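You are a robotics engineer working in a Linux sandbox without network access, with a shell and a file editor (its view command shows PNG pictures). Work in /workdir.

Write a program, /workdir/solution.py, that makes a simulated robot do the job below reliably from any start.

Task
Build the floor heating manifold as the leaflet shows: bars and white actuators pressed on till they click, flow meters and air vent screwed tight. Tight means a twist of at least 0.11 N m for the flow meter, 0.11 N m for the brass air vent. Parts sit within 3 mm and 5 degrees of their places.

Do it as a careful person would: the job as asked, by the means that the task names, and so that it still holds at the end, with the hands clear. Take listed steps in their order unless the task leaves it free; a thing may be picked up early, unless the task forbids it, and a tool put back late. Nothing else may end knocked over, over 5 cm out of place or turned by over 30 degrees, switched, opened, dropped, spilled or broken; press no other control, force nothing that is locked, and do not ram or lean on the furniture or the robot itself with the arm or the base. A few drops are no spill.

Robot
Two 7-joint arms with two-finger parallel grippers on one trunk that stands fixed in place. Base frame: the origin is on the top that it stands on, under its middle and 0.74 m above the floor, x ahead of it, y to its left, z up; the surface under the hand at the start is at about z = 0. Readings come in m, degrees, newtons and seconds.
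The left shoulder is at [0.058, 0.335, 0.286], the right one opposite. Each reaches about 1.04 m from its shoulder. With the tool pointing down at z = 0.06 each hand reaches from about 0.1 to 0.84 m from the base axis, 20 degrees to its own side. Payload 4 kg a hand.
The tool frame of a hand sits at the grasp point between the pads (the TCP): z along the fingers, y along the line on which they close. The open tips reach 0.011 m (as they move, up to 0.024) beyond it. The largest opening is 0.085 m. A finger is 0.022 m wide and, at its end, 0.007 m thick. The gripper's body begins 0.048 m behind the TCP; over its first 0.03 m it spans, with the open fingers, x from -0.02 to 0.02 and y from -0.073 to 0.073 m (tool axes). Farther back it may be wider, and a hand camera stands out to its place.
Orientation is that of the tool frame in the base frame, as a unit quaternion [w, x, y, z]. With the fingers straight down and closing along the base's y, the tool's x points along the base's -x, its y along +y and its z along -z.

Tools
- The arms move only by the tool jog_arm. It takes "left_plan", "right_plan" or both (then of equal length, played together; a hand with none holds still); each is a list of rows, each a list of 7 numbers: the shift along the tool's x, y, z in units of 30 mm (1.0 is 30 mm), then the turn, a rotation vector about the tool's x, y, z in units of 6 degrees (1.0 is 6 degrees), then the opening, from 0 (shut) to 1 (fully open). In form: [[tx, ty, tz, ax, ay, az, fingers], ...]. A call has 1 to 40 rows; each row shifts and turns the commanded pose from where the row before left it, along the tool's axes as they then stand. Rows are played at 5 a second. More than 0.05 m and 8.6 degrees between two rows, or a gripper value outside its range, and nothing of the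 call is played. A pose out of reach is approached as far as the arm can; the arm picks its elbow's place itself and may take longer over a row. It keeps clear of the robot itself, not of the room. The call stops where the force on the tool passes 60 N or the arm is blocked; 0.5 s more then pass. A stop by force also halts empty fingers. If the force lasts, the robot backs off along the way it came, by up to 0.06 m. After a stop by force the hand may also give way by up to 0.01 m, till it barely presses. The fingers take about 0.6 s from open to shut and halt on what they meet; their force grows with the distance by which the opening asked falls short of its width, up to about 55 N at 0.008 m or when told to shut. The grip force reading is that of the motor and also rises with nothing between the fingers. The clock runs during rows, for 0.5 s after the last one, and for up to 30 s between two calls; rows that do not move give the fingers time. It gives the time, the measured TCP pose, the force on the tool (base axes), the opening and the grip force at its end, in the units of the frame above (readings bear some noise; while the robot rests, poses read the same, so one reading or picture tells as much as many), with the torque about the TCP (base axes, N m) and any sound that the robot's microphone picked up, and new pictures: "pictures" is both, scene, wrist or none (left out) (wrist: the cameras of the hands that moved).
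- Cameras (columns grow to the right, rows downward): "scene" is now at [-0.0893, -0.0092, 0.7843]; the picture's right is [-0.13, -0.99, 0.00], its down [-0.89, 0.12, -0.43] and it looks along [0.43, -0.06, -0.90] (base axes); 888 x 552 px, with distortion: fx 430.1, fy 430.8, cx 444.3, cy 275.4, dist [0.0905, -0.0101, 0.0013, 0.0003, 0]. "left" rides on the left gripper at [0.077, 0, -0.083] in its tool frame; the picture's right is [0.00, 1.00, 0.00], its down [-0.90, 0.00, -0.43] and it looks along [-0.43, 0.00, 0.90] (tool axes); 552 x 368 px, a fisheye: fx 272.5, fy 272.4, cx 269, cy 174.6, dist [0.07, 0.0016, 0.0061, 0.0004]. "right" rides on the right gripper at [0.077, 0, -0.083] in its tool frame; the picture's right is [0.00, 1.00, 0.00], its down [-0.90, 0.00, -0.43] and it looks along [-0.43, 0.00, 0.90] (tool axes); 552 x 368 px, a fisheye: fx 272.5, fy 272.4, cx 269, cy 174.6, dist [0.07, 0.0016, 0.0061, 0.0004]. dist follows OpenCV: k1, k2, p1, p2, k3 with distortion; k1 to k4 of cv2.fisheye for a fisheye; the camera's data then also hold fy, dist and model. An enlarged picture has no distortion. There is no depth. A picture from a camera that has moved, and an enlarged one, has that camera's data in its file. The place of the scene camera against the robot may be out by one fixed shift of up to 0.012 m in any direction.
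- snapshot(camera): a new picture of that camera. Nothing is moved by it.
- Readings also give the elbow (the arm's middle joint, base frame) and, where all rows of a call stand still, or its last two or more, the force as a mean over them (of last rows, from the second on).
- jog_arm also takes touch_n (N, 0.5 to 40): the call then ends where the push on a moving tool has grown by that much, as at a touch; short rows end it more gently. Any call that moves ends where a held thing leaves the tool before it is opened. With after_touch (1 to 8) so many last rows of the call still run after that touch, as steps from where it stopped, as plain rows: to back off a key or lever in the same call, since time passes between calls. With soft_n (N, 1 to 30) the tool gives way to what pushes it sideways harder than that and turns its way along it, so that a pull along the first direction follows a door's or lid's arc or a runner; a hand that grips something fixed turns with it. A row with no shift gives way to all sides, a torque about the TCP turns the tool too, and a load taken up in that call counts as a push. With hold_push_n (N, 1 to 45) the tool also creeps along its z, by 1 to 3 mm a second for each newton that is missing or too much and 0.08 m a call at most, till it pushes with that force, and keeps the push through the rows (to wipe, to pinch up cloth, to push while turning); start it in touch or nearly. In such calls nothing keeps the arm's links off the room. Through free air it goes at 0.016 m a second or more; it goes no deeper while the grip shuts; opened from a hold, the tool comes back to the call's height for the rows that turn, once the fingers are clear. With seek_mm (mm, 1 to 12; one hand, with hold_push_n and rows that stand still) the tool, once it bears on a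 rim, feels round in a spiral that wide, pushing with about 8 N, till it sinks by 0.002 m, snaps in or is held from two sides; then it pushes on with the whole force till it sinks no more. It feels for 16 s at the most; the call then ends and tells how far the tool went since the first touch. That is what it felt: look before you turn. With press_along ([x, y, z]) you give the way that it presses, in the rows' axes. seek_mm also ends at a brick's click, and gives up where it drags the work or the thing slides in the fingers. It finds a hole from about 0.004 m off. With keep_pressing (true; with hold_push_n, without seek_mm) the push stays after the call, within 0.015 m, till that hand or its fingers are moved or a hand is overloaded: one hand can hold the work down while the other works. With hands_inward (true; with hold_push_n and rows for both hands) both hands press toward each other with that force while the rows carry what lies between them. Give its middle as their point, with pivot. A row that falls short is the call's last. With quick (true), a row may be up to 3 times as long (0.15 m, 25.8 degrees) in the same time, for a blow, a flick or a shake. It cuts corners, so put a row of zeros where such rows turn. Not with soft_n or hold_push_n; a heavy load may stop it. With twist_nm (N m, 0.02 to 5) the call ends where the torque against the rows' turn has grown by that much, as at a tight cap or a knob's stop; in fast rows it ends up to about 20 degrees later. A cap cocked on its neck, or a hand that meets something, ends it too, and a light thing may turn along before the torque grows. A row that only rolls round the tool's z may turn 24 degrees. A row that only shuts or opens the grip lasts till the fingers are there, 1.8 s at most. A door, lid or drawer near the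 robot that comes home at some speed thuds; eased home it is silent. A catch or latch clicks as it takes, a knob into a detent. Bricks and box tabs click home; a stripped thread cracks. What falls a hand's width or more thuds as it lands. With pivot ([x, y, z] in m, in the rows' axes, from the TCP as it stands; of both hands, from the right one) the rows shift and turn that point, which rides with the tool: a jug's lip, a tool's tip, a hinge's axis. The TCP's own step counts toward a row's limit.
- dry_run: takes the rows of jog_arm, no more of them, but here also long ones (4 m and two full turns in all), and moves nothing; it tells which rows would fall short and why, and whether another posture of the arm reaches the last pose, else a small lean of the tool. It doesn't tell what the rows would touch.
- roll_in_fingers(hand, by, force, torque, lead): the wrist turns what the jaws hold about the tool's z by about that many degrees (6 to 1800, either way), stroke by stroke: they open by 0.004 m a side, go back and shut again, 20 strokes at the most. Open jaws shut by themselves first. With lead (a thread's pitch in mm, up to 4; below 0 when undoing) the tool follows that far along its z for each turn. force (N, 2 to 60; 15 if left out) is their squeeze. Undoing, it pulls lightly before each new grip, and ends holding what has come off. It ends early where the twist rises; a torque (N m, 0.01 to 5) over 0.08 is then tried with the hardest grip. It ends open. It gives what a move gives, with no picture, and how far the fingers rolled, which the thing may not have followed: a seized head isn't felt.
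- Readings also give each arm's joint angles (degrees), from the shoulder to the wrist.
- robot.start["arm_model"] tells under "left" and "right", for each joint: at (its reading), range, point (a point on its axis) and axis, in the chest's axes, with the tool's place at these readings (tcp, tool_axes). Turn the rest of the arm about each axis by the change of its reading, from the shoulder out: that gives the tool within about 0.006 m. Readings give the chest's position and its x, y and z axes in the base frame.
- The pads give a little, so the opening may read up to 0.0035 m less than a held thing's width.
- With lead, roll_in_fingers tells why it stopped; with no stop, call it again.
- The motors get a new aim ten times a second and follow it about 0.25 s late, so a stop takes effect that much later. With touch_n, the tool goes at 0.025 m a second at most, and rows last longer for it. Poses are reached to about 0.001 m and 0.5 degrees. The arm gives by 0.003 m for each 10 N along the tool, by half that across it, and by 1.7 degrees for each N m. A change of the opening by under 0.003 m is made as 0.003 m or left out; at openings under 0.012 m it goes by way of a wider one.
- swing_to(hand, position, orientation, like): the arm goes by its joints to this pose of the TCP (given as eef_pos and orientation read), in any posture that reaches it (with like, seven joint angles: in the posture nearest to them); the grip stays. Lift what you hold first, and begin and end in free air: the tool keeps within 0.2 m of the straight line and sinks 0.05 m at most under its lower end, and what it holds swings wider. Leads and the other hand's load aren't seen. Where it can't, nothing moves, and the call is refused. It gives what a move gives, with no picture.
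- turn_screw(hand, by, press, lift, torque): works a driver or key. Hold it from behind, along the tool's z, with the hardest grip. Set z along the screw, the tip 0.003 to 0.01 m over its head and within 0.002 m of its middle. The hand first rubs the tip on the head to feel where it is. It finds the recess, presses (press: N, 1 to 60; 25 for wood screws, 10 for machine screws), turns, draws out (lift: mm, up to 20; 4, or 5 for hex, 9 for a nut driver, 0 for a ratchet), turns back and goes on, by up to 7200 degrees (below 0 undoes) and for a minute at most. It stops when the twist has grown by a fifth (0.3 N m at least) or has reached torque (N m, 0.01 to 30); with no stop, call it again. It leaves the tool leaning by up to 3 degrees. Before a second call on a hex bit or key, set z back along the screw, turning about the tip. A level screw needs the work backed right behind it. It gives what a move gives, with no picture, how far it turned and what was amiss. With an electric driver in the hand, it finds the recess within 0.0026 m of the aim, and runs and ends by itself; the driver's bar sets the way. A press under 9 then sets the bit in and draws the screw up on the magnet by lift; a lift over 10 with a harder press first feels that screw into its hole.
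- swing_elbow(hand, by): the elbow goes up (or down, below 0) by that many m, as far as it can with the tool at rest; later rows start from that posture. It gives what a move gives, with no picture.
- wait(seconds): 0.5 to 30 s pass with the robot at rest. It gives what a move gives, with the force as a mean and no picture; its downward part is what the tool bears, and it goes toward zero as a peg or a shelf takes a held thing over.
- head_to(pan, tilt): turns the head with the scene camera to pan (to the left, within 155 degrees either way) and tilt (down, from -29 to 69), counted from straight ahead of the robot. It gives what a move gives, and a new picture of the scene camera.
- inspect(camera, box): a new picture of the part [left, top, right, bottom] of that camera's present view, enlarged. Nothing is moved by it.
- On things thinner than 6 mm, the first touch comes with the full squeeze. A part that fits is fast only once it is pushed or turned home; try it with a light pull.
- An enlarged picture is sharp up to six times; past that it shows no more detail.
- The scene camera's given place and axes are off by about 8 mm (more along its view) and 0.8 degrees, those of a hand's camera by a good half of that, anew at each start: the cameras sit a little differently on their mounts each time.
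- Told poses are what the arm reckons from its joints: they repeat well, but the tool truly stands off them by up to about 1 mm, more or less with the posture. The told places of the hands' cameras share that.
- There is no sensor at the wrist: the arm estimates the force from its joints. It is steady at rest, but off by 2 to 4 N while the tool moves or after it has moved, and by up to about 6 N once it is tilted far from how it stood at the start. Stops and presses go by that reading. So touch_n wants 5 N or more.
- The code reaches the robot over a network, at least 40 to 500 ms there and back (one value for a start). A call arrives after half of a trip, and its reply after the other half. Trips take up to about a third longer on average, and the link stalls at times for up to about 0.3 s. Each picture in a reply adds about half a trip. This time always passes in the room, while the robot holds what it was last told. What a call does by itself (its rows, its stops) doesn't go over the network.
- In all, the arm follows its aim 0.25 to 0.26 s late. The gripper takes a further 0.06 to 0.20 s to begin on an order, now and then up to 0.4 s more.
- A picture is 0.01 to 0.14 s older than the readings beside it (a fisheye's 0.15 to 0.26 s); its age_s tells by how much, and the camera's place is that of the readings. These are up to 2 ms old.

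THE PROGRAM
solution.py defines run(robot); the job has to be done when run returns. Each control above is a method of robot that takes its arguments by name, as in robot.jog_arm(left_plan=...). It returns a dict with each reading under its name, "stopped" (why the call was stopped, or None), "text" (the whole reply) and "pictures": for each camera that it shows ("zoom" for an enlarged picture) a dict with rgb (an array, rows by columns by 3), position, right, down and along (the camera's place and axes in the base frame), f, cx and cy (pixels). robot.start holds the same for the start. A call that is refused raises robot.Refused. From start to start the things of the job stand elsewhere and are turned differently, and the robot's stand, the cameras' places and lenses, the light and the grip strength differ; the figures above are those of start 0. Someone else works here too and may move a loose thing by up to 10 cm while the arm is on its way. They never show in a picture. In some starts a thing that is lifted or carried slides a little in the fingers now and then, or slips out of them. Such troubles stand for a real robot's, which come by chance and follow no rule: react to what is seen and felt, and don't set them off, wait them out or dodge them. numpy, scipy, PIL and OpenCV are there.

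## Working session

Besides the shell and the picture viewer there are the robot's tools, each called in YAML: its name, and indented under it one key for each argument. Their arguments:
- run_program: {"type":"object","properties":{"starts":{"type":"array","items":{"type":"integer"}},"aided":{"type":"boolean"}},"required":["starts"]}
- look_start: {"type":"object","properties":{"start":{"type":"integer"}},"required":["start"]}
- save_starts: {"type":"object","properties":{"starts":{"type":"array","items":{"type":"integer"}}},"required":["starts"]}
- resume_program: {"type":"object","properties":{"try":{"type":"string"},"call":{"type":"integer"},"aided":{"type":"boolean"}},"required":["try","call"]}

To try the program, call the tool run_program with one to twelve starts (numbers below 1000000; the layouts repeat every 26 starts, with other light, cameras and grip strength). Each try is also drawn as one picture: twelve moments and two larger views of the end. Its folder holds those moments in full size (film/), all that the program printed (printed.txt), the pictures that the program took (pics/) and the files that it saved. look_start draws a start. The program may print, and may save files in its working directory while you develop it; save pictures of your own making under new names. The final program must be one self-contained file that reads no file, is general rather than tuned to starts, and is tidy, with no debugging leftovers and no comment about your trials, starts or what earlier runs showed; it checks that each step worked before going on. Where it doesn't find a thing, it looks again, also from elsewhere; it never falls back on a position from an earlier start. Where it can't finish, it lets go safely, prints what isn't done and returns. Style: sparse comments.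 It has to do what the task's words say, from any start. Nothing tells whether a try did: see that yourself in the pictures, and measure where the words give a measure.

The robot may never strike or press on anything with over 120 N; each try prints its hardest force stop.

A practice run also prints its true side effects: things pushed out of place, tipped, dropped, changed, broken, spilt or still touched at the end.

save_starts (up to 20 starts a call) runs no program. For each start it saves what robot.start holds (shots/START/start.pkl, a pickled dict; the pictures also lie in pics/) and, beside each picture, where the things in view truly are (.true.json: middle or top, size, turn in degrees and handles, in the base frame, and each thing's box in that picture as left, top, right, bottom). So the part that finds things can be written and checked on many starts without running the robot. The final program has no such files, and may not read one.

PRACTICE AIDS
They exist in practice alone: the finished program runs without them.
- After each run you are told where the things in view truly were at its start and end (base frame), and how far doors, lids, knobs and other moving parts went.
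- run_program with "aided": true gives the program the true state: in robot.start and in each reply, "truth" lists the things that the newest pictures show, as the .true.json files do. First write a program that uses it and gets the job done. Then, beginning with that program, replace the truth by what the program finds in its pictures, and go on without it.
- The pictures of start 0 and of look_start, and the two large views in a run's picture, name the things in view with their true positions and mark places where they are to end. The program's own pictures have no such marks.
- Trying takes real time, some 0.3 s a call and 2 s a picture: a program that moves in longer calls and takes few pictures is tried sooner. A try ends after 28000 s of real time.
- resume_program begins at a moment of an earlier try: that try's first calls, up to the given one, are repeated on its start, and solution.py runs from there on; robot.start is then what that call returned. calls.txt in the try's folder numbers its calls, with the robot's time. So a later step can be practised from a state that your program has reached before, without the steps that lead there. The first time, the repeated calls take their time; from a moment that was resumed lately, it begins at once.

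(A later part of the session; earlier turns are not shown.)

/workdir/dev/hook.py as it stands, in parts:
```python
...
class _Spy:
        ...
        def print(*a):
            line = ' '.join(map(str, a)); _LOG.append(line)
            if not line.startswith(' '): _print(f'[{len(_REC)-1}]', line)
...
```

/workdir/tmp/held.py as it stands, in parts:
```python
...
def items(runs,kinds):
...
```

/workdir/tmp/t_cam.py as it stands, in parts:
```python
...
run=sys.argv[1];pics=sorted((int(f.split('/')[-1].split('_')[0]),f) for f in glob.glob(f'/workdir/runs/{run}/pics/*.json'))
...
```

run_program:
  starts: [1045,1046,1047,1048,1049,1050,1051,1052,1053,1054,1055,1056]

```text
start 1045: the program ran to its end; ended at 1975 s after 827 calls; force stops 0; side effects: none; picture: runs/038_start1045/film.png
truly, at the start (base frame, m): red manifold bar middle [0.34, 0.151, 0.018], turned -1.0 degrees; blue manifold bar middle [0.169, -0.529, 0.018], turned -15.0 degrees; flow meter middle [0.249, -0.056, 0.012], turned -15.0 degrees; valve actuator middle [0.253, -0.403, 0.02], turned -160.0 degrees; flow meter middle [0.041, 0.231, 0.012], turned 79.0 degrees; valve actuator middle [0.367, -0.524, 0.02], turned 157.0 degrees; flow meter middle [0.405, -0.006, 0.012], turned 158.0 degrees; valve actuator middle [0.017, -0.68, 0.02], turned -157.0 degrees; brass air vent middle [0.162, 0.002, 0.015], turned 48.0 degrees; manifold leaflet middle [0.518, -0.265, 0.133], turned -88.0 degrees
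truly, at the end (base frame, m): red manifold bar middle [0.292, -0.221, 0.052], turned -90.0 degrees; blue manifold bar middle [0.198, -0.221, 0.052], turned -90.0 degrees; flow meter middle [0.292, -0.175, 0.095], turned 12.0 degrees; valve actuator middle [0.198, -0.225, 0.092], turned 107.0 degrees; flow meter middle [0.292, -0.275, 0.095], turned 31.0 degrees; valve actuator middle [0.198, -0.175, 0.092], turned -34.0 degrees; flow meter middle [0.292, -0.225, 0.095], turned 113.0 degrees; valve actuator middle [0.198, -0.275, 0.092], turned -177.0 degrees; brass air vent middle [0.292, -0.327, 0.094], turned 91.0 degrees
actuator: the actuator slipped out of the fingers
actuator: there was no way to grip the actuator
actuator: the actuator slipped out of the fingers
The manifold is built.

start 1046: the program ran to its end; ended at 1542 s after 538 calls; force stops 0; side effects: none; picture: runs/038_start1046/film.png
truly, at the start (base frame, m): red manifold bar middle [0.335, 0.248, 0.018], turned 105.0 degrees; blue manifold bar middle [0.218, -0.548, 0.018], turned -17.0 degrees; flow meter middle [0.41, 0.024, 0.012], turned 136.0 degrees; valve actuator middle [0.339, -0.66, 0.02], turned -101.0 degrees; flow meter middle [0.063, 0.239, 0.012], turned -131.0 degrees; valve actuator middle [0.41, -0.488, 0.02], turned -56.0 degrees; flow meter middle [0.154, -0.074, 0.012], turned 111.0 degrees; valve actuator middle [0.313, -0.387, 0.02], turned 96.0 degrees; brass air vent middle [0.322, 0.078, 0.015], turned -154.0 degrees; manifold leaflet middle [0.596, -0.171, 0.133], turned -87.0 degrees
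truly, at the end (base frame, m): red manifold bar middle [0.342, -0.171, 0.052], turned -90.0 degrees; blue manifold bar middle [0.248, -0.171, 0.052], turned -90.0 degrees; flow meter middle [0.342, -0.225, 0.095], turned -176.0 degrees; valve actuator middle [0.248, -0.225, 0.092], turned -120.0 degrees; flow meter middle [0.342, -0.125, 0.095], turned 14.0 degrees; valve actuator middle [0.248, -0.175, 0.092], turned -120.0 degrees; flow meter middle [0.342, -0.175, 0.095], turned -176.0 degrees; valve actuator middle [0.248, -0.125, 0.092], turned -168.0 degrees; brass air vent middle [0.342, -0.277, 0.094], turned 85.0 degrees
The manifold is built.

start 1047: the program ran to its end; ended at 1491 s after 565 calls; force stops 0; side effects: none; picture: runs/038_start1047/film.png
truly, at the start (base frame, m): red manifold bar middle [0.439, 0.212, 0.018], turned -82.0 degrees; blue manifold bar middle [0.411, -0.618, 0.018], turned -145.0 degrees; flow meter middle [0.249, 0.126, 0.012], turned -134.0 degrees; valve actuator middle [0.328, -0.429, 0.02], turned 40.0 degrees; flow meter middle [0.207, 0.03, 0.012], turned 57.0 degrees; valve actuator middle [0.171, -0.3, 0.02], turned 126.0 degrees; flow meter middle [0.351, 0.129, 0.012], turned 75.0 degrees; valve actuator middle [0.161, -0.55, 0.02], turned -25.0 degrees; brass air vent middle [0.104, 0.079, 0.015], turned 20.0 degrees; manifold leaflet middle [0.577, -0.154, 0.133], turned -91.0 degrees
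truly, at the end (base frame, m): red manifold bar middle [0.342, -0.171, 0.052], turned -90.0 degrees; blue manifold bar middle [0.248, -0.171, 0.052], turned -90.0 degrees; flow meter middle [0.342, -0.175, 0.095], turned 31.0 degrees; valve actuator middle [0.248, -0.125, 0.092], turned -168.0 degrees; flow meter middle [0.342, -0.225, 0.095], turned 2.0 degrees; valve actuator middle [0.248, -0.175, 0.092], turned -107.0 degrees; flow meter middle [0.342, -0.125, 0.095], turned 44.0 degrees; valve actuator middle [0.248, -0.225, 0.092], turned 102.0 degrees; brass air vent middle [0.342, -0.277, 0.094], turned 89.0 degrees
The manifold is built.

start 1048: the program ran to its end; ended at 1793 s after 638 calls; force stops 0; side effects: none; picture: runs/038_start1048/film.png
truly, at the start (base frame, m): red manifold bar middle [0.44, 0.106, 0.018], turned 4.0 degrees; blue manifold bar middle [0.457, -0.453, 0.018], turned 6.0 degrees; flow meter middle [0.279, 0.175, 0.012], turned -84.0 degrees; valve actuator middle [0.172, -0.366, 0.02], turned 125.0 degrees; flow meter middle [0.082, 0.096, 0.012], turned 102.0 degrees; valve actuator middle [0.231, -0.644, 0.02], turned -139.0 degrees; flow meter middle [0.236, 0.056, 0.012], turned -159.0 degrees; valve actuator middle [0.177, -0.285, 0.02], turned -85.0 degrees; brass air vent middle [0.144, -0.014, 0.015], turned 28.0 degrees; manifold leaflet middle [0.537, -0.17, 0.133], turned -87.0 degrees
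truly, at the end (base frame, m): red manifold bar middle [0.342, -0.171, 0.052], turned -90.0 degrees; blue manifold bar middle [0.248, -0.171, 0.052], turned -90.0 degrees; flow meter middle [0.342, -0.125, 0.095], turned 149.0 degrees; valve actuator middle [0.248, -0.125, 0.092], turned -146.0 degrees; flow meter middle [0.342, -0.175, 0.095], turned 18.0 degrees; valve actuator middle [0.248, -0.225, 0.092], turned -121.0 degrees; flow meter middle [0.342, -0.225, 0.095], turned -69.0 degrees; valve actuator middle [0.248, -0.175, 0.092], turned 66.0 degrees; brass air vent middle [0.342, -0.277, 0.094], turned -164.0 degrees
blue bar: the blue bar has slid in the fingers
flow meter: the flow meter slipped out of the fingers
The manifold is built.

start 1049: the program ran to its end; ended at 1726 s after 664 calls; force stops 0; side effects: none; picture: runs/038_start1049/film.png
truly, at the start (base frame, m): red manifold bar middle [0.364, 0.116, 0.03], turned -95.0 degrees; blue manifold bar middle [0.233, -0.564, 0.018], turned -172.0 degrees; flow meter middle [0.436, 0.155, 0.012], turned 134.0 degrees; valve actuator middle [0.435, -0.259, 0.02], turned 94.0 degrees; flow meter middle [0.415, 0.344, 0.012], turned 72.0 degrees; valve actuator middle [0.522, -0.363, 0.02], turned -67.0 degrees; flow meter middle [0.162, 0.12, 0.012], turned -147.0 degrees; valve actuator middle [0.142, -0.225, 0.02], turned 92.0 degrees; brass air vent middle [0.19, -0.011, 0.015], turned 119.0 degrees; manifold leaflet middle [0.585, -0.081, 0.133], turned -91.0 degrees
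truly, at the end (base frame, m): red manifold bar middle [0.342, -0.171, 0.052], turned -90.0 degrees; blue manifold bar middle [0.248, -0.171, 0.052], turned -90.0 degrees; flow meter middle [0.342, -0.125, 0.095], turned 12.0 degrees; valve actuator middle [0.248, -0.225, 0.092], turned -85.0 degrees; flow meter middle [0.342, -0.175, 0.095], turned -117.0 degrees; valve actuator middle [0.248, -0.125, 0.092], turned 173.0 degrees; flow meter middle [0.342, -0.225, 0.095], turned 60.0 degrees; valve actuator middle [0.248, -0.175, 0.092], turned 132.0 degrees; brass air vent middle [0.342, -0.277, 0.094], turned -91.0 degrees
flow meter: the flow meter slipped out of the fingers
flow meter: the flow meter slipped out of the fingers
air vent: the air vent slipped out of the fingers
actuator: the actuator slipped out of the fingers
actuator: the actuator has slid in the fingers
The manifold is built.

start 1050: the program ran to its end; ended at 1733 s after 704 calls; force stops 0; side effects: none; picture: runs/038_start1050/film.png
truly, at the start (base frame, m): red manifold bar middle [0.369, 0.151, 0.018], turned 101.0 degrees; blue manifold bar middle [0.422, -0.566, 0.018], turned -52.0 degrees; flow meter middle [0.193, 0.071, 0.012], turned 37.0 degrees; valve actuator middle [0.082, -0.521, 0.02], turned -143.0 degrees; flow meter middle [0.555, 0.139, 0.012], turned 74.0 degrees; valve actuator middle [0.22, -0.352, 0.02], turned -57.0 degrees; flow meter middle [0.144, 0.159, 0.012], turned -114.0 degrees; valve actuator middle [0.182, -0.627, 0.02], turned -83.0 degrees; brass air vent middle [0.28, 0.167, 0.015], turned -71.0 degrees; manifold leaflet middle [0.603, -0.155, 0.133], turned -97.0 degrees
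truly, at the end (base frame, m): red manifold bar middle [0.342, -0.171, 0.052], turned -90.0 degrees; blue manifold bar middle [0.248, -0.171, 0.052], turned -90.0 degrees; flow meter middle [0.342, -0.125, 0.095], turned -56.0 degrees; valve actuator middle [0.248, -0.225, 0.092], turned 108.0 degrees; flow meter middle [0.342, -0.175, 0.095], turned -174.0 degrees; valve actuator middle [0.248, -0.125, 0.092], turned -3.0 degrees; flow meter middle [0.342, -0.225, 0.095], turned 105.0 degrees; valve actuator middle [0.248, -0.175, 0.092], turned -121.0 degrees; brass air vent middle [0.342, -0.277, 0.094], turned 109.0 degrees
flow meter: no way was found for the left hand
air vent: the fingers found nothing to turn
air vent: the air vent slipped out of the fingers
actuator: the actuator has slid in the fingers
The manifold is built.

start 1051: the program ran to its end; ended at 1454 s after 549 calls; force stops 0; side effects: none; picture: runs/038_start1051/film.png
truly, at the start (base frame, m): red manifold bar middle [0.419, 0.326, 0.018], turned -62.0 degrees; blue manifold bar middle [0.409, -0.385, 0.03], turned -90.0 degrees; flow meter middle [0.205, 0.326, 0.012], turned -169.0 degrees; valve actuator middle [0.278, -0.421, 0.02], turned 143.0 degrees; flow meter middle [0.332, 0.156, 0.012], turned -4.0 degrees; valve actuator middle [0.165, -0.167, 0.02], turned -155.0 degrees; flow meter middle [0.194, 0.39, 0.012], turned -97.0 degrees; valve actuator middle [0.093, -0.487, 0.02], turned 15.0 degrees; brass air vent middle [0.13, 0.187, 0.015], turned 33.0 degrees; manifold leaflet middle [0.559, -0.124, 0.133], turned -92.0 degrees
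truly, at the end (base frame, m): red manifold bar middle [0.342, -0.071, 0.052], turned -90.0 degrees; blue manifold bar middle [0.248, -0.071, 0.052], turned -90.0 degrees; flow meter middle [0.342, -0.075, 0.095], turned -75.0 degrees; valve actuator middle [0.248, -0.025, 0.092], turned -47.0 degrees; flow meter middle [0.342, -0.125, 0.095], turned -143.0 degrees; valve actuator middle [0.248, -0.075, 0.092], turned -68.0 degrees; flow meter middle [0.342, -0.025, 0.095], turned 66.0 degrees; valve actuator middle [0.248, -0.125, 0.092], turned -93.0 degrees; brass air vent middle [0.342, -0.177, 0.094], turned 32.0 degrees
The manifold is built.

start 1052: the program ran to its end; ended at 1554 s after 587 calls; force stops 0; side effects: none; picture: runs/038_start1052/film.png
truly, at the start (base frame, m): red manifold bar middle [0.38, 0.114, 0.018], turned 178.0 degrees; blue manifold bar middle [0.29, -0.476, 0.018], turned -91.0 degrees; flow meter middle [0.129, 0.028, 0.012], turned -120.0 degrees; valve actuator middle [0.173, -0.279, 0.02], turned 161.0 degrees; flow meter middle [0.187, 0.116, 0.012], turned 160.0 degrees; valve actuator middle [0.281, -0.672, 0.02], turned 68.0 degrees; flow meter middle [0.119, 0.198, 0.012], turned 104.0 degrees; valve actuator middle [0.195, -0.498, 0.02], turned 151.0 degrees; brass air vent middle [0.23, 0.002, 0.015], turned -34.0 degrees; manifold leaflet middle [0.565, -0.223, 0.133], turned -79.0 degrees
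truly, at the end (base frame, m): red manifold bar middle [0.342, -0.171, 0.052], turned -90.0 degrees; blue manifold bar middle [0.248, -0.171, 0.052], turned -90.0 degrees; flow meter middle [0.342, -0.225, 0.095], turned 91.0 degrees; valve actuator middle [0.248, -0.225, 0.092], turned 103.0 degrees; flow meter middle [0.342, -0.125, 0.095], turned -50.0 degrees; valve actuator middle [0.248, -0.175, 0.092], turned 90.0 degrees; flow meter middle [0.342, -0.175, 0.095], turned -64.0 degrees; valve actuator middle [0.248, -0.125, 0.092], turned 90.0 degrees; brass air vent middle [0.342, -0.277, 0.094], turned -64.0 degrees
The manifold is built.

start 1053: the program ran to its end; ended at 1557 s after 554 calls; force stops 0; side effects: none; picture: runs/038_start1053/film.png
truly, at the start (base frame, m): red manifold bar middle [0.473, 0.104, 0.018], turned -174.0 degrees; blue manifold bar middle [0.341, -0.572, 0.018], turned -106.0 degrees; flow meter middle [0.445, 0.238, 0.012], turned 22.0 degrees; valve actuator middle [0.194, -0.377, 0.02], turned -93.0 degrees; flow meter middle [0.202, 0.062, 0.012], turned -68.0 degrees; valve actuator middle [0.155, -0.473, 0.02], turned 123.0 degrees; flow meter middle [0.077, 0.178, 0.012], turned 143.0 degrees; valve actuator middle [0.171, -0.277, 0.02], turned 149.0 degrees; brass air vent middle [0.441, -0.113, 0.015], turned -106.0 degrees; manifold leaflet middle [0.6, -0.244, 0.133], turned -84.0 degrees
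truly, at the end (base frame, m): red manifold bar middle [0.342, -0.171, 0.052], turned -90.0 degrees; blue manifold bar middle [0.248, -0.171, 0.052], turned -90.0 degrees; flow meter middle [0.342, -0.125, 0.095], turned 21.0 degrees; valve actuator middle [0.248, -0.175, 0.092], turned -145.0 degrees; flow meter middle [0.342, -0.225, 0.095], turned 91.0 degrees; valve actuator middle [0.248, -0.225, 0.092], turned 132.0 degrees; flow meter middle [0.342, -0.175, 0.095], turned -58.0 degrees; valve actuator middle [0.248, -0.125, 0.092], turned 102.0 degrees; brass air vent middle [0.342, -0.277, 0.094], turned 31.0 degrees
The manifold is built.

start 1054: the program ran to its end; ended at 1412 s after 509 calls; force stops 0; side effects: none; picture: runs/038_start1054/film.png
truly, at the start (base frame, m): red manifold bar middle [0.317, 0.412, 0.018], turned 81.0 degrees; blue manifold bar middle [0.422, -0.377, 0.018], turned 10.0 degrees; flow meter middle [0.369, 0.224, 0.012], turned -158.0 degrees; valve actuator middle [0.078, -0.192, 0.02], turned 50.0 degrees; flow meter middle [0.133, 0.154, 0.012], turned -62.0 degrees; valve actuator middle [0.232, -0.269, 0.02], turned 40.0 degrees; flow meter middle [0.146, 0.443, 0.012], turned -97.0 degrees; valve actuator middle [0.351, -0.242, 0.02], turned 66.0 degrees; brass air vent middle [0.414, -0.033, 0.015], turned 77.0 degrees; manifold leaflet middle [0.603, 0.018, 0.133], turned -84.0 degrees
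truly, at the end (base frame, m): red manifold bar middle [0.342, 0.029, 0.052], turned -90.0 degrees; blue manifold bar middle [0.248, 0.029, 0.052], turned -90.0 degrees; flow meter middle [0.342, -0.025, 0.095], turned 0.0 degrees; valve actuator middle [0.248, 0.075, 0.092], turned -151.0 degrees; flow meter middle [0.342, 0.025, 0.095], turned -1.0 degrees; valve actuator middle [0.248, -0.025, 0.092], turned -121.0 degrees; flow meter middle [0.342, 0.075, 0.095], turned -106.0 degrees; valve actuator middle [0.248, 0.025, 0.092], turned -120.0 degrees; brass air vent middle [0.342, -0.077, 0.094], turned 135.0 degrees
The manifold is built.

start 1055: the program ran to its end; ended at 1473 s after 568 calls; force stops 0; side effects: none; picture: runs/038_start1055/film.png
truly, at the start (base frame, m): red manifold bar middle [0.417, 0.16, 0.018], turned -21.0 degrees; blue manifold bar middle [0.481, -0.551, 0.018], turned 100.0 degrees; flow meter middle [0.159, -0.098, 0.012], turned -107.0 degrees; valve actuator middle [0.176, -0.598, 0.02], turned -160.0 degrees; flow meter middle [0.298, 0.035, 0.012], turned -28.0 degrees; valve actuator middle [0.196, -0.49, 0.02], turned -67.0 degrees; flow meter middle [0.183, 0.148, 0.012], turned -108.0 degrees; valve actuator middle [0.187, -0.69, 0.02], turned 98.0 degrees; brass air vent middle [0.117, -0.001, 0.015], turned 117.0 degrees; brass front plate middle [0.32, -1.06, 0.008], turned -90.0 degrees
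truly, at the end (base frame, m): red manifold bar middle [0.342, -0.171, 0.052], turned -90.0 degrees; blue manifold bar middle [0.248, -0.171, 0.052], turned -90.0 degrees; flow meter middle [0.342, -0.225, 0.095], turned -161.0 degrees; valve actuator middle [0.248, -0.175, 0.092], turned -121.0 degrees; flow meter middle [0.342, -0.125, 0.095], turned -57.0 degrees; valve actuator middle [0.248, -0.125, 0.092], turned 17.0 degrees; flow meter middle [0.342, -0.175, 0.095], turned 31.0 degrees; valve actuator middle [0.248, -0.225, 0.092], turned 120.0 degrees; brass air vent middle [0.342, -0.277, 0.094], turned -42.0 degrees
air vent: the air vent is not where it was
The manifold is built.

start 1056: the program ran to its end; ended at 1822 s after 660 calls; force stops 0; side effects: none; picture: runs/038_start1056/film.png
truly, at the start (base frame, m): red manifold bar middle [0.369, -0.118, 0.018], turned -86.0 degrees; blue manifold bar middle [0.256, -0.456, 0.018], turned 169.0 degrees; flow meter middle [0.27, 0.143, 0.012], turned 130.0 degrees; valve actuator middle [0.399, -0.59, 0.02], turned 64.0 degrees; flow meter middle [0.334, 0.239, 0.012], turned 12.0 degrees; valve actuator middle [0.025, -0.453, 0.02], turned -44.0 degrees; flow meter middle [0.248, 0.056, 0.012], turned -78.0 degrees; valve actuator middle [0.218, -0.688, 0.02], turned 100.0 degrees; brass air vent middle [0.015, 0.109, 0.015], turned -88.0 degrees; manifold leaflet middle [0.538, -0.153, 0.133], turned -93.0 degrees
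truly, at the end (base frame, m): red manifold bar middle [0.292, -0.221, 0.052], turned -90.0 degrees; blue manifold bar middle [0.198, -0.221, 0.052], turned -90.0 degrees; flow meter middle [0.292, -0.175, 0.095], turned -59.0 degrees; valve actuator middle [0.198, -0.225, 0.092], turned 90.0 degrees; flow meter middle [0.292, -0.275, 0.095], turned 121.0 degrees; valve actuator middle [0.198, -0.175, 0.092], turned 102.0 degrees; flow meter middle [0.292, -0.225, 0.095], turned -10.0 degrees; valve actuator middle [0.198, -0.275, 0.092], turned -121.0 degrees; brass air vent middle [0.292, -0.327, 0.094], turned -33.0 degrees
flow meter: the flow meter has slid in the fingers
air vent: the air vent is not where it was
The manifold is built.
```

```bash
cd /workdir; ls runs/038_start1050 runs/038_start1050/film | head -40; grep -n "roll_in" runs/038_start1050/calls.txt | cut -c1-260 | head -12; cat runs/038_start1050/printed.txt | cut -c1-200 | head
```

```text
runs/038_start1050:
calls.txt
film
film.png
pics
printed.txt
solution.py

runs/038_start1050/film:
00_0s.png
01_24s.png
02_114s.png
03_174s.png
04_248s.png
05_344s.png
06_586s.png
07_899s.png
08_1056s.png
09_1236s.png
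10_1550s.png
11_1733s.png
189:189 507.2 s roll_in_fingers
190:190 556.3 s roll_in_fingers
236:236 684.8 s roll_in_fingers
237:237 734.4 s roll_in_fingers
297:297 899.2 s roll_in_fingers
298:298 939.9 s roll_in_fingers
348:348 1040.0 s roll_in_fingers
479:479 1323.9 s roll_in_fingers
480:480 1366.4 s roll_in_fingers
flow meter: no way was found for the left hand
air vent: the fingers found nothing to turn
air vent: the air vent slipped out of the fingers
actuator: the actuator has slid in the fingers
The manifold is built.
```

View /workdir/runs/038_start1050/film.png

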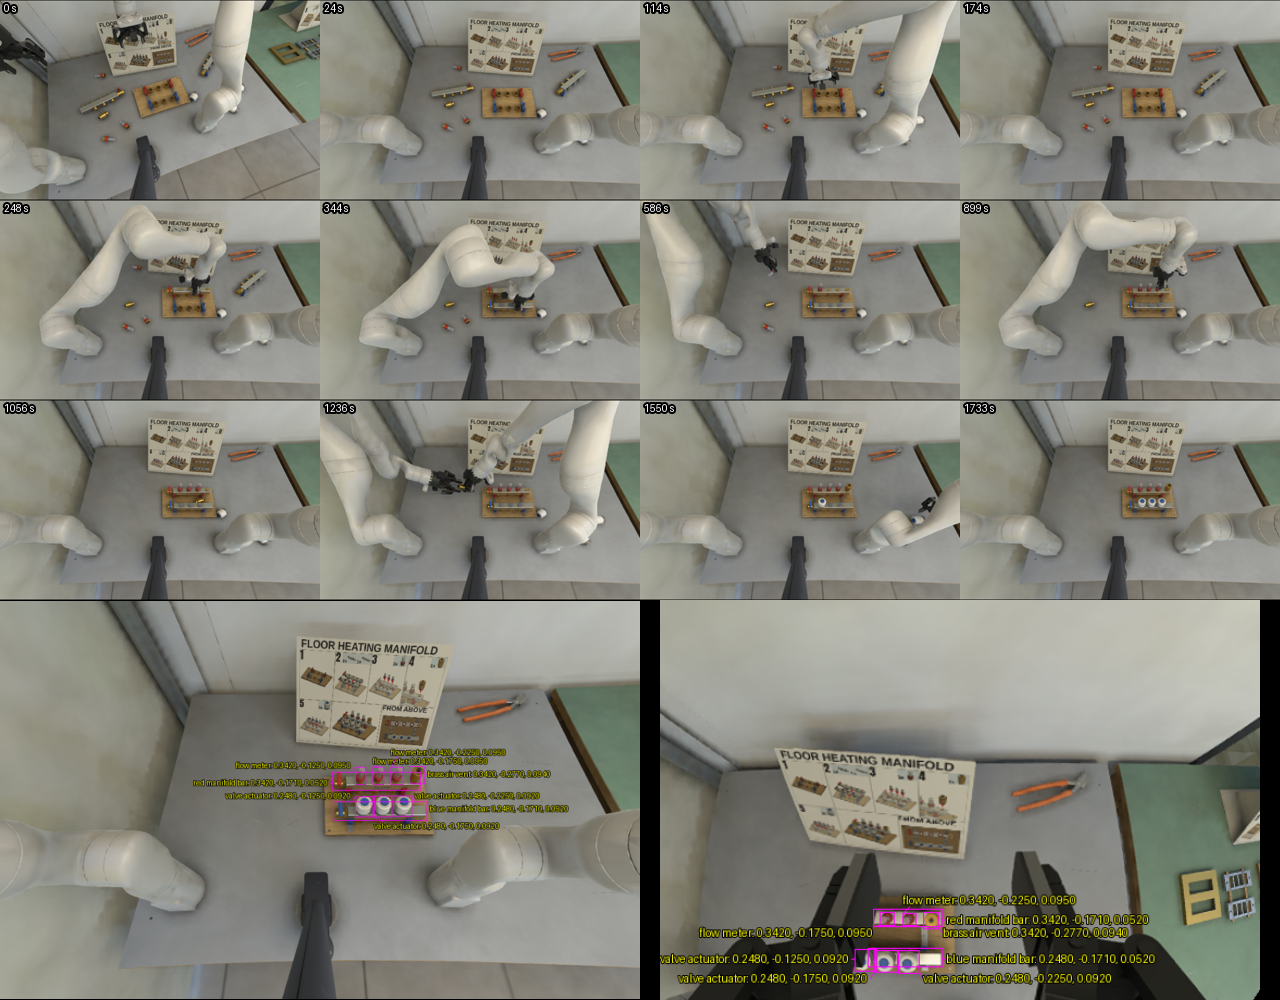

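```bash
cd /workdir; export OPENBLAS_NUM_THREADS=1; sed -n 305,350p runs/038_start1050/calls.txt | awk '{printf "%s %s %s | ", $1,$2,$4} END {print ""}'; python3 tmp/t_cam.py 038_start1050 0 400 2>&1 | tail -70 | head -0; cat tmp/t_cam.py; cat tmp/mp.py; cat tmp/probe_head.py
```

```text
305 960.6 swing_to | 306 961.6 jog_arm | 307 965.7 swing_to | 308 969.8 swing_to | 309 970.5 jog_arm | 310 970.6 inspect | 311 972.5 jog_arm | 312 972.5 inspect | 313 975.2 jog_arm | 314 976.9 jog_arm | 315 977.8 jog_arm | 316 979.0 jog_arm | 317 979.1 inspect | 318 986.3 swing_to | 319 988.2 swing_to | 320 990.1 swing_to | 321 990.1 inspect | 322 991.4 jog_arm | 323 994.0 swing_to | 324 996.6 swing_to | 325 997.3 jog_arm | 326 997.4 inspect | 327 997.7 inspect | 328 999.6 jog_arm | 329 1002.3 jog_arm | 330 1003.5 jog_arm | 331 1005.1 jog_arm | 332 1006.4 jog_arm | 333 1009.1 swing_to | 334 1011.8 swing_to | 335 1015.9 swing_to | 336 1017.9 swing_to | 337 1019.9 swing_to | 338 1021.6 swing_to | 339 1021.7 inspect | 340 1022.9 jog_arm | 341 1023.0 inspect | 342 1024.5 jog_arm | 343 1026.4 jog_arm | 344 1031.0 jog_arm | 345 1031.9 swing_to | 346 1032.8 jog_arm | 347 1037.6 jog_arm | 348 1040.0 roll_in_fingers | 349 1041.0 jog_arm | 350 1042.3 jog_arm | 
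import sys,glob,json,numpy as np
np.set_printoptions(suppress=True,precision=2)
run=sys.argv[1];pics=sorted((int(f.split('/')[-1].split('_')[0]),f) for f in glob.glob(f'/workdir/runs/{run}/pics/*.json'))
calls=[l.split() for l in open(f'/workdir/runs/{run}/calls.txt')]
shots=[c for c in calls if c[3] in('snapshot','inspect','head_to')];pics=[p for p in pics if p[0]>0]
m={p[0]:(c,p[1]) for p,c in zip(pics,shots)};a,b=int(sys.argv[2]),int(sys.argv[3]);last=None
for n in sorted(m):
    if a<=n<=b:
        c,f=m[n];d=json.load(open(f))
        if last: print('     ',' '.join(f'{x[3][:2]}{float(x[1])-float(calls[int(x[0])-2][1]):.1f}' for x in calls[last:int(c[0])-1]))
        print(n,f.split('_')[-1][:-5],'call',c[0],c[1],np.array(d['position']),np.array(d['along']));last=int(c[0])
import sys,glob,cv2,numpy as np
run,cols,size=sys.argv[1],int(sys.argv[2]),int(sys.argv[3]);ims=[]
for n in sys.argv[4:]:
    f=glob.glob(f'/workdir/runs/{run}/pics/{int(n):03d}_*.png')[0];im=cv2.imread(f)
    if 'scene' in f: im=im[60:500,230:670]
    s=size/max(im.shape[:2]);im=cv2.resize(im,None,fx=s,fy=s,interpolation=cv2.INTER_AREA if s<1 else cv2.INTER_CUBIC)
    c=np.zeros((size,size,3),np.uint8);c[:min(size,im.shape[0]),:min(size,im.shape[1])]=im[:size,:size]
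    cv2.putText(c,f.split('/')[-1][:-4],(4,16),0,.55,(0,255,255),2);ims.append(c)
while len(ims)%cols: ims.append(0*ims[0])
cv2.imwrite('/workdir/tmp/m.png',np.vstack([np.hstack(ims[i:i+cols]) for i in range(0,len(ims),cols)]))

def run(robot):
    rec = pickle.load(open('/workdir/runs/032_start1037/rec.pkl', 'rb'))[0]
    st = dict(rec[0][2]); st['pictures'] = {c: {**p, 'rgb': cv2.imdecode(p['rgb'], 1)} for c, p in st['pictures'].items()}
    now = robot.start
    class R:
        start, Refused = st, robot.Refused
        def __getattr__(s, n): return getattr(robot, n)
    job = Job(R()); job.link.state.update(now)
    def show():
        r = job.link.call('snapshot', camera='scene')
        for t in r['truth']:
            if 'bar' in t['name'] or 'meter' in t['name']: _print('  ', t['name'], t['centre'], t['tilt'])
    job.link.call('wait', seconds=0.5)
    h = min(job.hands, key=lambda h: h.T[2, 3]); h.opening = h.width
    _print(h.side, h.T.round(4).tolist(), h.width); show()
    h.fingers(0); _print('shut', h.width, h.reading('wrist_force')); show()
    G = h.T; up = unit(EZ - G[2, 1] * G[:3, 1])
```

```bash
cd /workdir; export OPENBLAS_NUM_THREADS=1; for f in runs/038_start1050/pics/*.json; do echo $f; done | wc -l; python3 - <<'E'
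import subprocess
out=subprocess.run('python3 tmp/t_cam.py 038_start1050 0 400',shell=True,capture_output=True,text=True).stdout.splitlines()
for i,l in enumerate(out):
    p=l.split()
    if len(p)>3 and p[2]=='call' and 305<int(p[3])<365: print(l)
E
```

```text
130
353 zoom call 310 970.6 [0.31 0.07 0.22] [-0.14  0.44 -0.89]
355 zoom call 312 972.5 [0.31 0.08 0.14] [-0.15  0.44 -0.89]
360 zoom call 317 979.1 [0.31 0.08 0.18] [-0.15  0.43 -0.89]
364 zoom call 321 990.1 [ 0.34 -0.04  0.14] [-0.    0.82 -0.57]
370 zoom call 326 997.4 [0.34 0.26 0.11] [ 0.   -1.   -0.08]
371 zoom call 327 997.7 [ 0.34 -0.04  0.14] [-0.    0.82 -0.57]
383 zoom call 339 1021.7 [ 0.41 -0.32  0.27] [-0.37  0.21 -0.9 ]
385 zoom call 341 1023.0 [ 0.41 -0.32  0.24] [-0.41  0.22 -0.89]
400 zoom call 355 1052.4 [ 0.42 -0.41  0.29] [-0.44  0.65 -0.63]
```

```bash
cd /workdir; python3 tmp/mp.py 038_start1050 3 420 364 370 371 383 385 400
```

```text
(no output)
```

View /workdir/tmp/m.png

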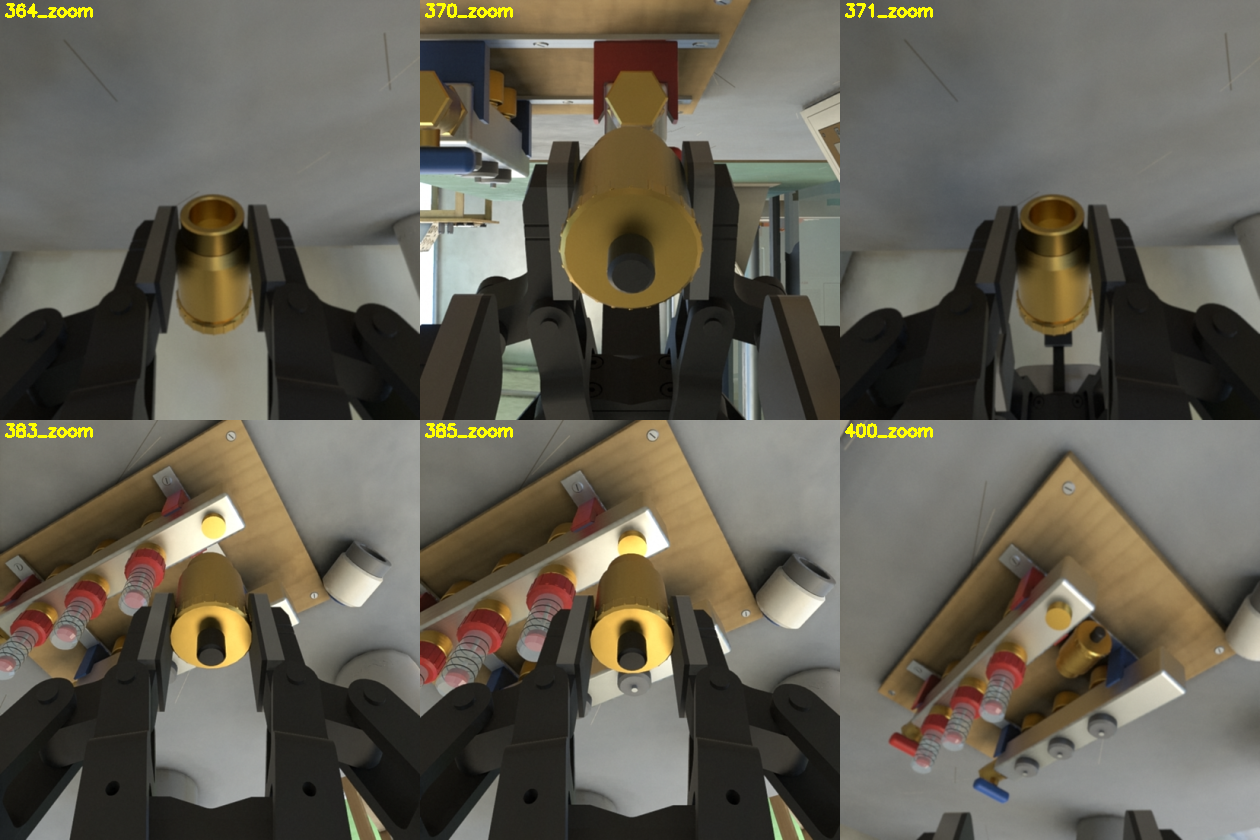

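```bash
cd /workdir; cat > tmp/probe2.py <<'E'
import numpy as np, json
def run(robot):
    s = robot.start
    print({k: v for k, v in s.items() if k in ('time_s', 'left_eef_pos', 'left_orientation', 'left_wrist_force', 'left_ft_torque', 'left_grip_width', 'left_gripper_force', 'stopped', 'heard')})
    print(s.get('text', '')[:600])
    for cam in ('left', 'scene'):
        r = robot.snapshot(camera=cam)
        for t in r['truth']:
            if 'vent' in t['name'] or 'red' in t['name']: print(cam, {k: v for k, v in t.items() if k not in ('box', 'handles')})
    robot.inspect(camera='left', box=[150, 100, 400, 350])
E
cp tmp/probe2.py solution.py
```

```text
(no output)
```

resume_program:
  try: "038_start1050"
  call: 343
  aided: true

```text
start 1050: the program ran to its end; ended at 1027 s after 3 calls; force stops 0; side effects: mf vent is still touched; picture: runs/039_start1050/film.png
truly, at the start (base frame, m): red manifold bar middle [0.369, 0.151, 0.018], turned 101.0 degrees; blue manifold bar middle [0.422, -0.566, 0.018], turned -52.0 degrees; flow meter middle [0.193, 0.071, 0.012], turned 37.0 degrees; valve actuator middle [0.082, -0.521, 0.02], turned -143.0 degrees; flow meter middle [0.555, 0.139, 0.012], turned 74.0 degrees; valve actuator middle [0.22, -0.352, 0.02], turned -57.0 degrees; flow meter middle [0.144, 0.159, 0.012], turned -114.0 degrees; valve actuator middle [0.182, -0.627, 0.02], turned -83.0 degrees; brass air vent middle [0.28, 0.167, 0.015], turned -71.0 degrees; manifold leaflet middle [0.603, -0.155, 0.133], turned -97.0 degrees
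truly, at the end (base frame, m): red manifold bar middle [0.342, -0.171, 0.052], turned -90.0 degrees; blue manifold bar middle [0.248, -0.171, 0.052], turned -90.0 degrees; flow meter middle [0.342, -0.125, 0.095], turned -56.0 degrees; valve actuator middle [0.082, -0.521, 0.02], turned -143.0 degrees; flow meter middle [0.342, -0.175, 0.095], turned -174.0 degrees; valve actuator middle [0.22, -0.352, 0.02], turned -57.0 degrees; flow meter middle [0.342, -0.225, 0.095], turned 105.0 degrees; valve actuator middle [0.182, -0.627, 0.02], turned -83.0 degrees; brass air vent middle [0.345, -0.278, 0.101], turned 144.0 degrees; manifold leaflet middle [0.603, -0.155, 0.133], turned -97.0 degrees
{'stopped': "stopped in row 5 (left hand): the force on the tool changed by as much as was asked; the commanded pose now lies on the row's line, as far along as the tool got", 'time_s': 1026.4, 'left_eef_pos': [0.3448, -0.2788, 0.1269], 'left_orientation': [-0.004, 0.965, -0.262, -0.02], 'left_wrist_force': [-2.1, 1.3, 2.2], 'left_ft_torque': [-0.1, -0.31, -0.04], 'left_grip_width': 0.0304, 'left_gripper_force': 54.4}
time_s: 1026.4
left_eef_pos: [0.3448, -0.2788, 0.1269]
left_orientation: [-0.004, 0.965, -0.262, -0.02]
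left_wrist_force: [-2.1, 1.3, 2.2]
left_ft_torque: [-0.1, -0.31, -0.04]
left_grip_width: 0.0304
left_gripper_force: 54.4
left_joint angles: [76.0, 64.9, 44.5, 38.1, -40.4, 88.4, -19.9]
left_elbow: [0.1599, -0.04, 0.4602]
right_eef_pos: [0.4002, -0.3209, 0.6599]
right_orientation: [-0.001, 0.924, -0.001, 0.382]
right_wrist_force: [0.4, 2.1, 1.0]
right_ft_torque: [-0.25, 0.23, -0.3]
right_grip_width: 0.0432
right_gripper_force: 0.1
right_joint angles: [3.7, -17.5, 0.1, 69.8, 2.5, 82.9, -3.1]
r
left {'name': 'red manifold bar', 'centre': [0.342, -0.171, 0.052], 'size': [0.248, 0.042, 0.06], 'yaw': -90.0, 'tilt': 0, 'foot_top_z': [0.022, 0.082]}
left {'name': 'brass air vent', 'centre': [0.345, -0.278, 0.101], 'size': [0.031, 0.031, 0.055], 'yaw': 144.0, 'tilt': 2, 'foot_top_z': [0.073, 0.13]}
scene {'name': 'red manifold bar', 'centre': [0.342, -0.171, 0.052], 'size': [0.248, 0.042, 0.06], 'yaw': -90.0, 'tilt': 0, 'foot_top_z': [0.022, 0.082]}
scene {'name': 'brass air vent', 'centre': [0.345, -0.278, 0.101], 'size': [0.031, 0.031, 0.055], 'yaw': 144.0, 'tilt': 2, 'foot_top_z': [0.073, 0.13]}
```

resume_program:
  try: "038_start1050"
  call: 344
  aided: true

```text
start 1050: the program ran to its end; ended at 1031 s after 3 calls; force stops 0; side effects: mf vent is still touched; picture: runs/040_start1050/film.png
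truly, at the start (base frame, m): red manifold bar middle [0.369, 0.151, 0.018], turned 101.0 degrees; blue manifold bar middle [0.422, -0.566, 0.018], turned -52.0 degrees; flow meter middle [0.193, 0.071, 0.012], turned 37.0 degrees; valve actuator middle [0.082, -0.521, 0.02], turned -143.0 degrees; flow meter middle [0.555, 0.139, 0.012], turned 74.0 degrees; valve actuator middle [0.22, -0.352, 0.02], turned -57.0 degrees; flow meter middle [0.144, 0.159, 0.012], turned -114.0 degrees; valve actuator middle [0.182, -0.627, 0.02], turned -83.0 degrees; brass air vent middle [0.28, 0.167, 0.015], turned -71.0 degrees; manifold leaflet middle [0.603, -0.155, 0.133], turned -97.0 degrees
truly, at the end (base frame, m): red manifold bar middle [0.342, -0.171, 0.052], turned -90.0 degrees; blue manifold bar middle [0.248, -0.171, 0.052], turned -90.0 degrees; flow meter middle [0.342, -0.125, 0.095], turned -56.0 degrees; valve actuator middle [0.082, -0.521, 0.02], turned -143.0 degrees; flow meter middle [0.342, -0.175, 0.095], turned -174.0 degrees; valve actuator middle [0.22, -0.352, 0.02], turned -57.0 degrees; flow meter middle [0.342, -0.225, 0.095], turned 105.0 degrees; brass air vent middle [0.338, -0.279, 0.102], turned 4.0 degrees; manifold leaflet middle [0.603, -0.155, 0.133], turned -97.0 degrees
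{'stopped': None, 'time_s': 1031.0, 'left_eef_pos': [0.3372, -0.2795, 0.1272], 'left_orientation': [0.016, -0.085, 0.996, 0.0], 'left_wrist_force': [-2.1, 0.4, 6.8], 'left_ft_torque': [0.19, 0.09, -0.09], 'left_grip_width': 0.0304, 'left_gripper_force': 54.4}
time_s: 1031.0
left_eef_pos: [0.3372, -0.2795, 0.1272]
left_orientation: [0.016, -0.085, 0.996, 0.0]
left_wrist_force: [-2.1, 0.4, 6.8]
left_ft_torque: [0.19, 0.09, -0.09]
left_grip_width: 0.0304
left_gripper_force: 54.4
left_joint angles: [72.3, 59.0, 18.6, 44.4, -14.5, 77.7, 110.8]
left_elbow: [0.1749, -0.013, 0.5012]
right_eef_pos: [0.4001, -0.3209, 0.66]
right_orientation: [-0.001, 0.924, -0.001, 0.382]
right_wrist_force: [0.3, 2.1, 1.1]
right_ft_torque: [-0.25, 0.23, -0.31]
right_grip_width: 0.0432
right_gripper_force: 0.1
right_joint angles: [3.7, -17.5, 0.1, 69.8, 2.5, 82.9, -3.0]
right
left {'name': 'red manifold bar', 'centre': [0.342, -0.171, 0.052], 'size': [0.248, 0.042, 0.06], 'yaw': -90.0, 'tilt': 0, 'foot_top_z': [0.022, 0.082]}
left {'name': 'brass air vent', 'centre': [0.338, -0.279, 0.102], 'size': [0.031, 0.031, 0.055], 'yaw': 4.0, 'tilt': 1, 'foot_top_z': [0.074, 0.129]}
scene {'name': 'red manifold bar', 'centre': [0.342, -0.171, 0.052], 'size': [0.248, 0.042, 0.06], 'yaw': -90.0, 'tilt': 0, 'foot_top_z': [0.022, 0.082]}
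scene {'name': 'brass air vent', 'centre': [0.338, -0.279, 0.102], 'size': [0.031, 0.031, 0.055], 'yaw': 4.0, 'tilt': 1, 'foot_top_z': [0.074, 0.129]}
```

```bash
cd /workdir; cp tmp/final_038 solution.py
```

```text
(no output)
```

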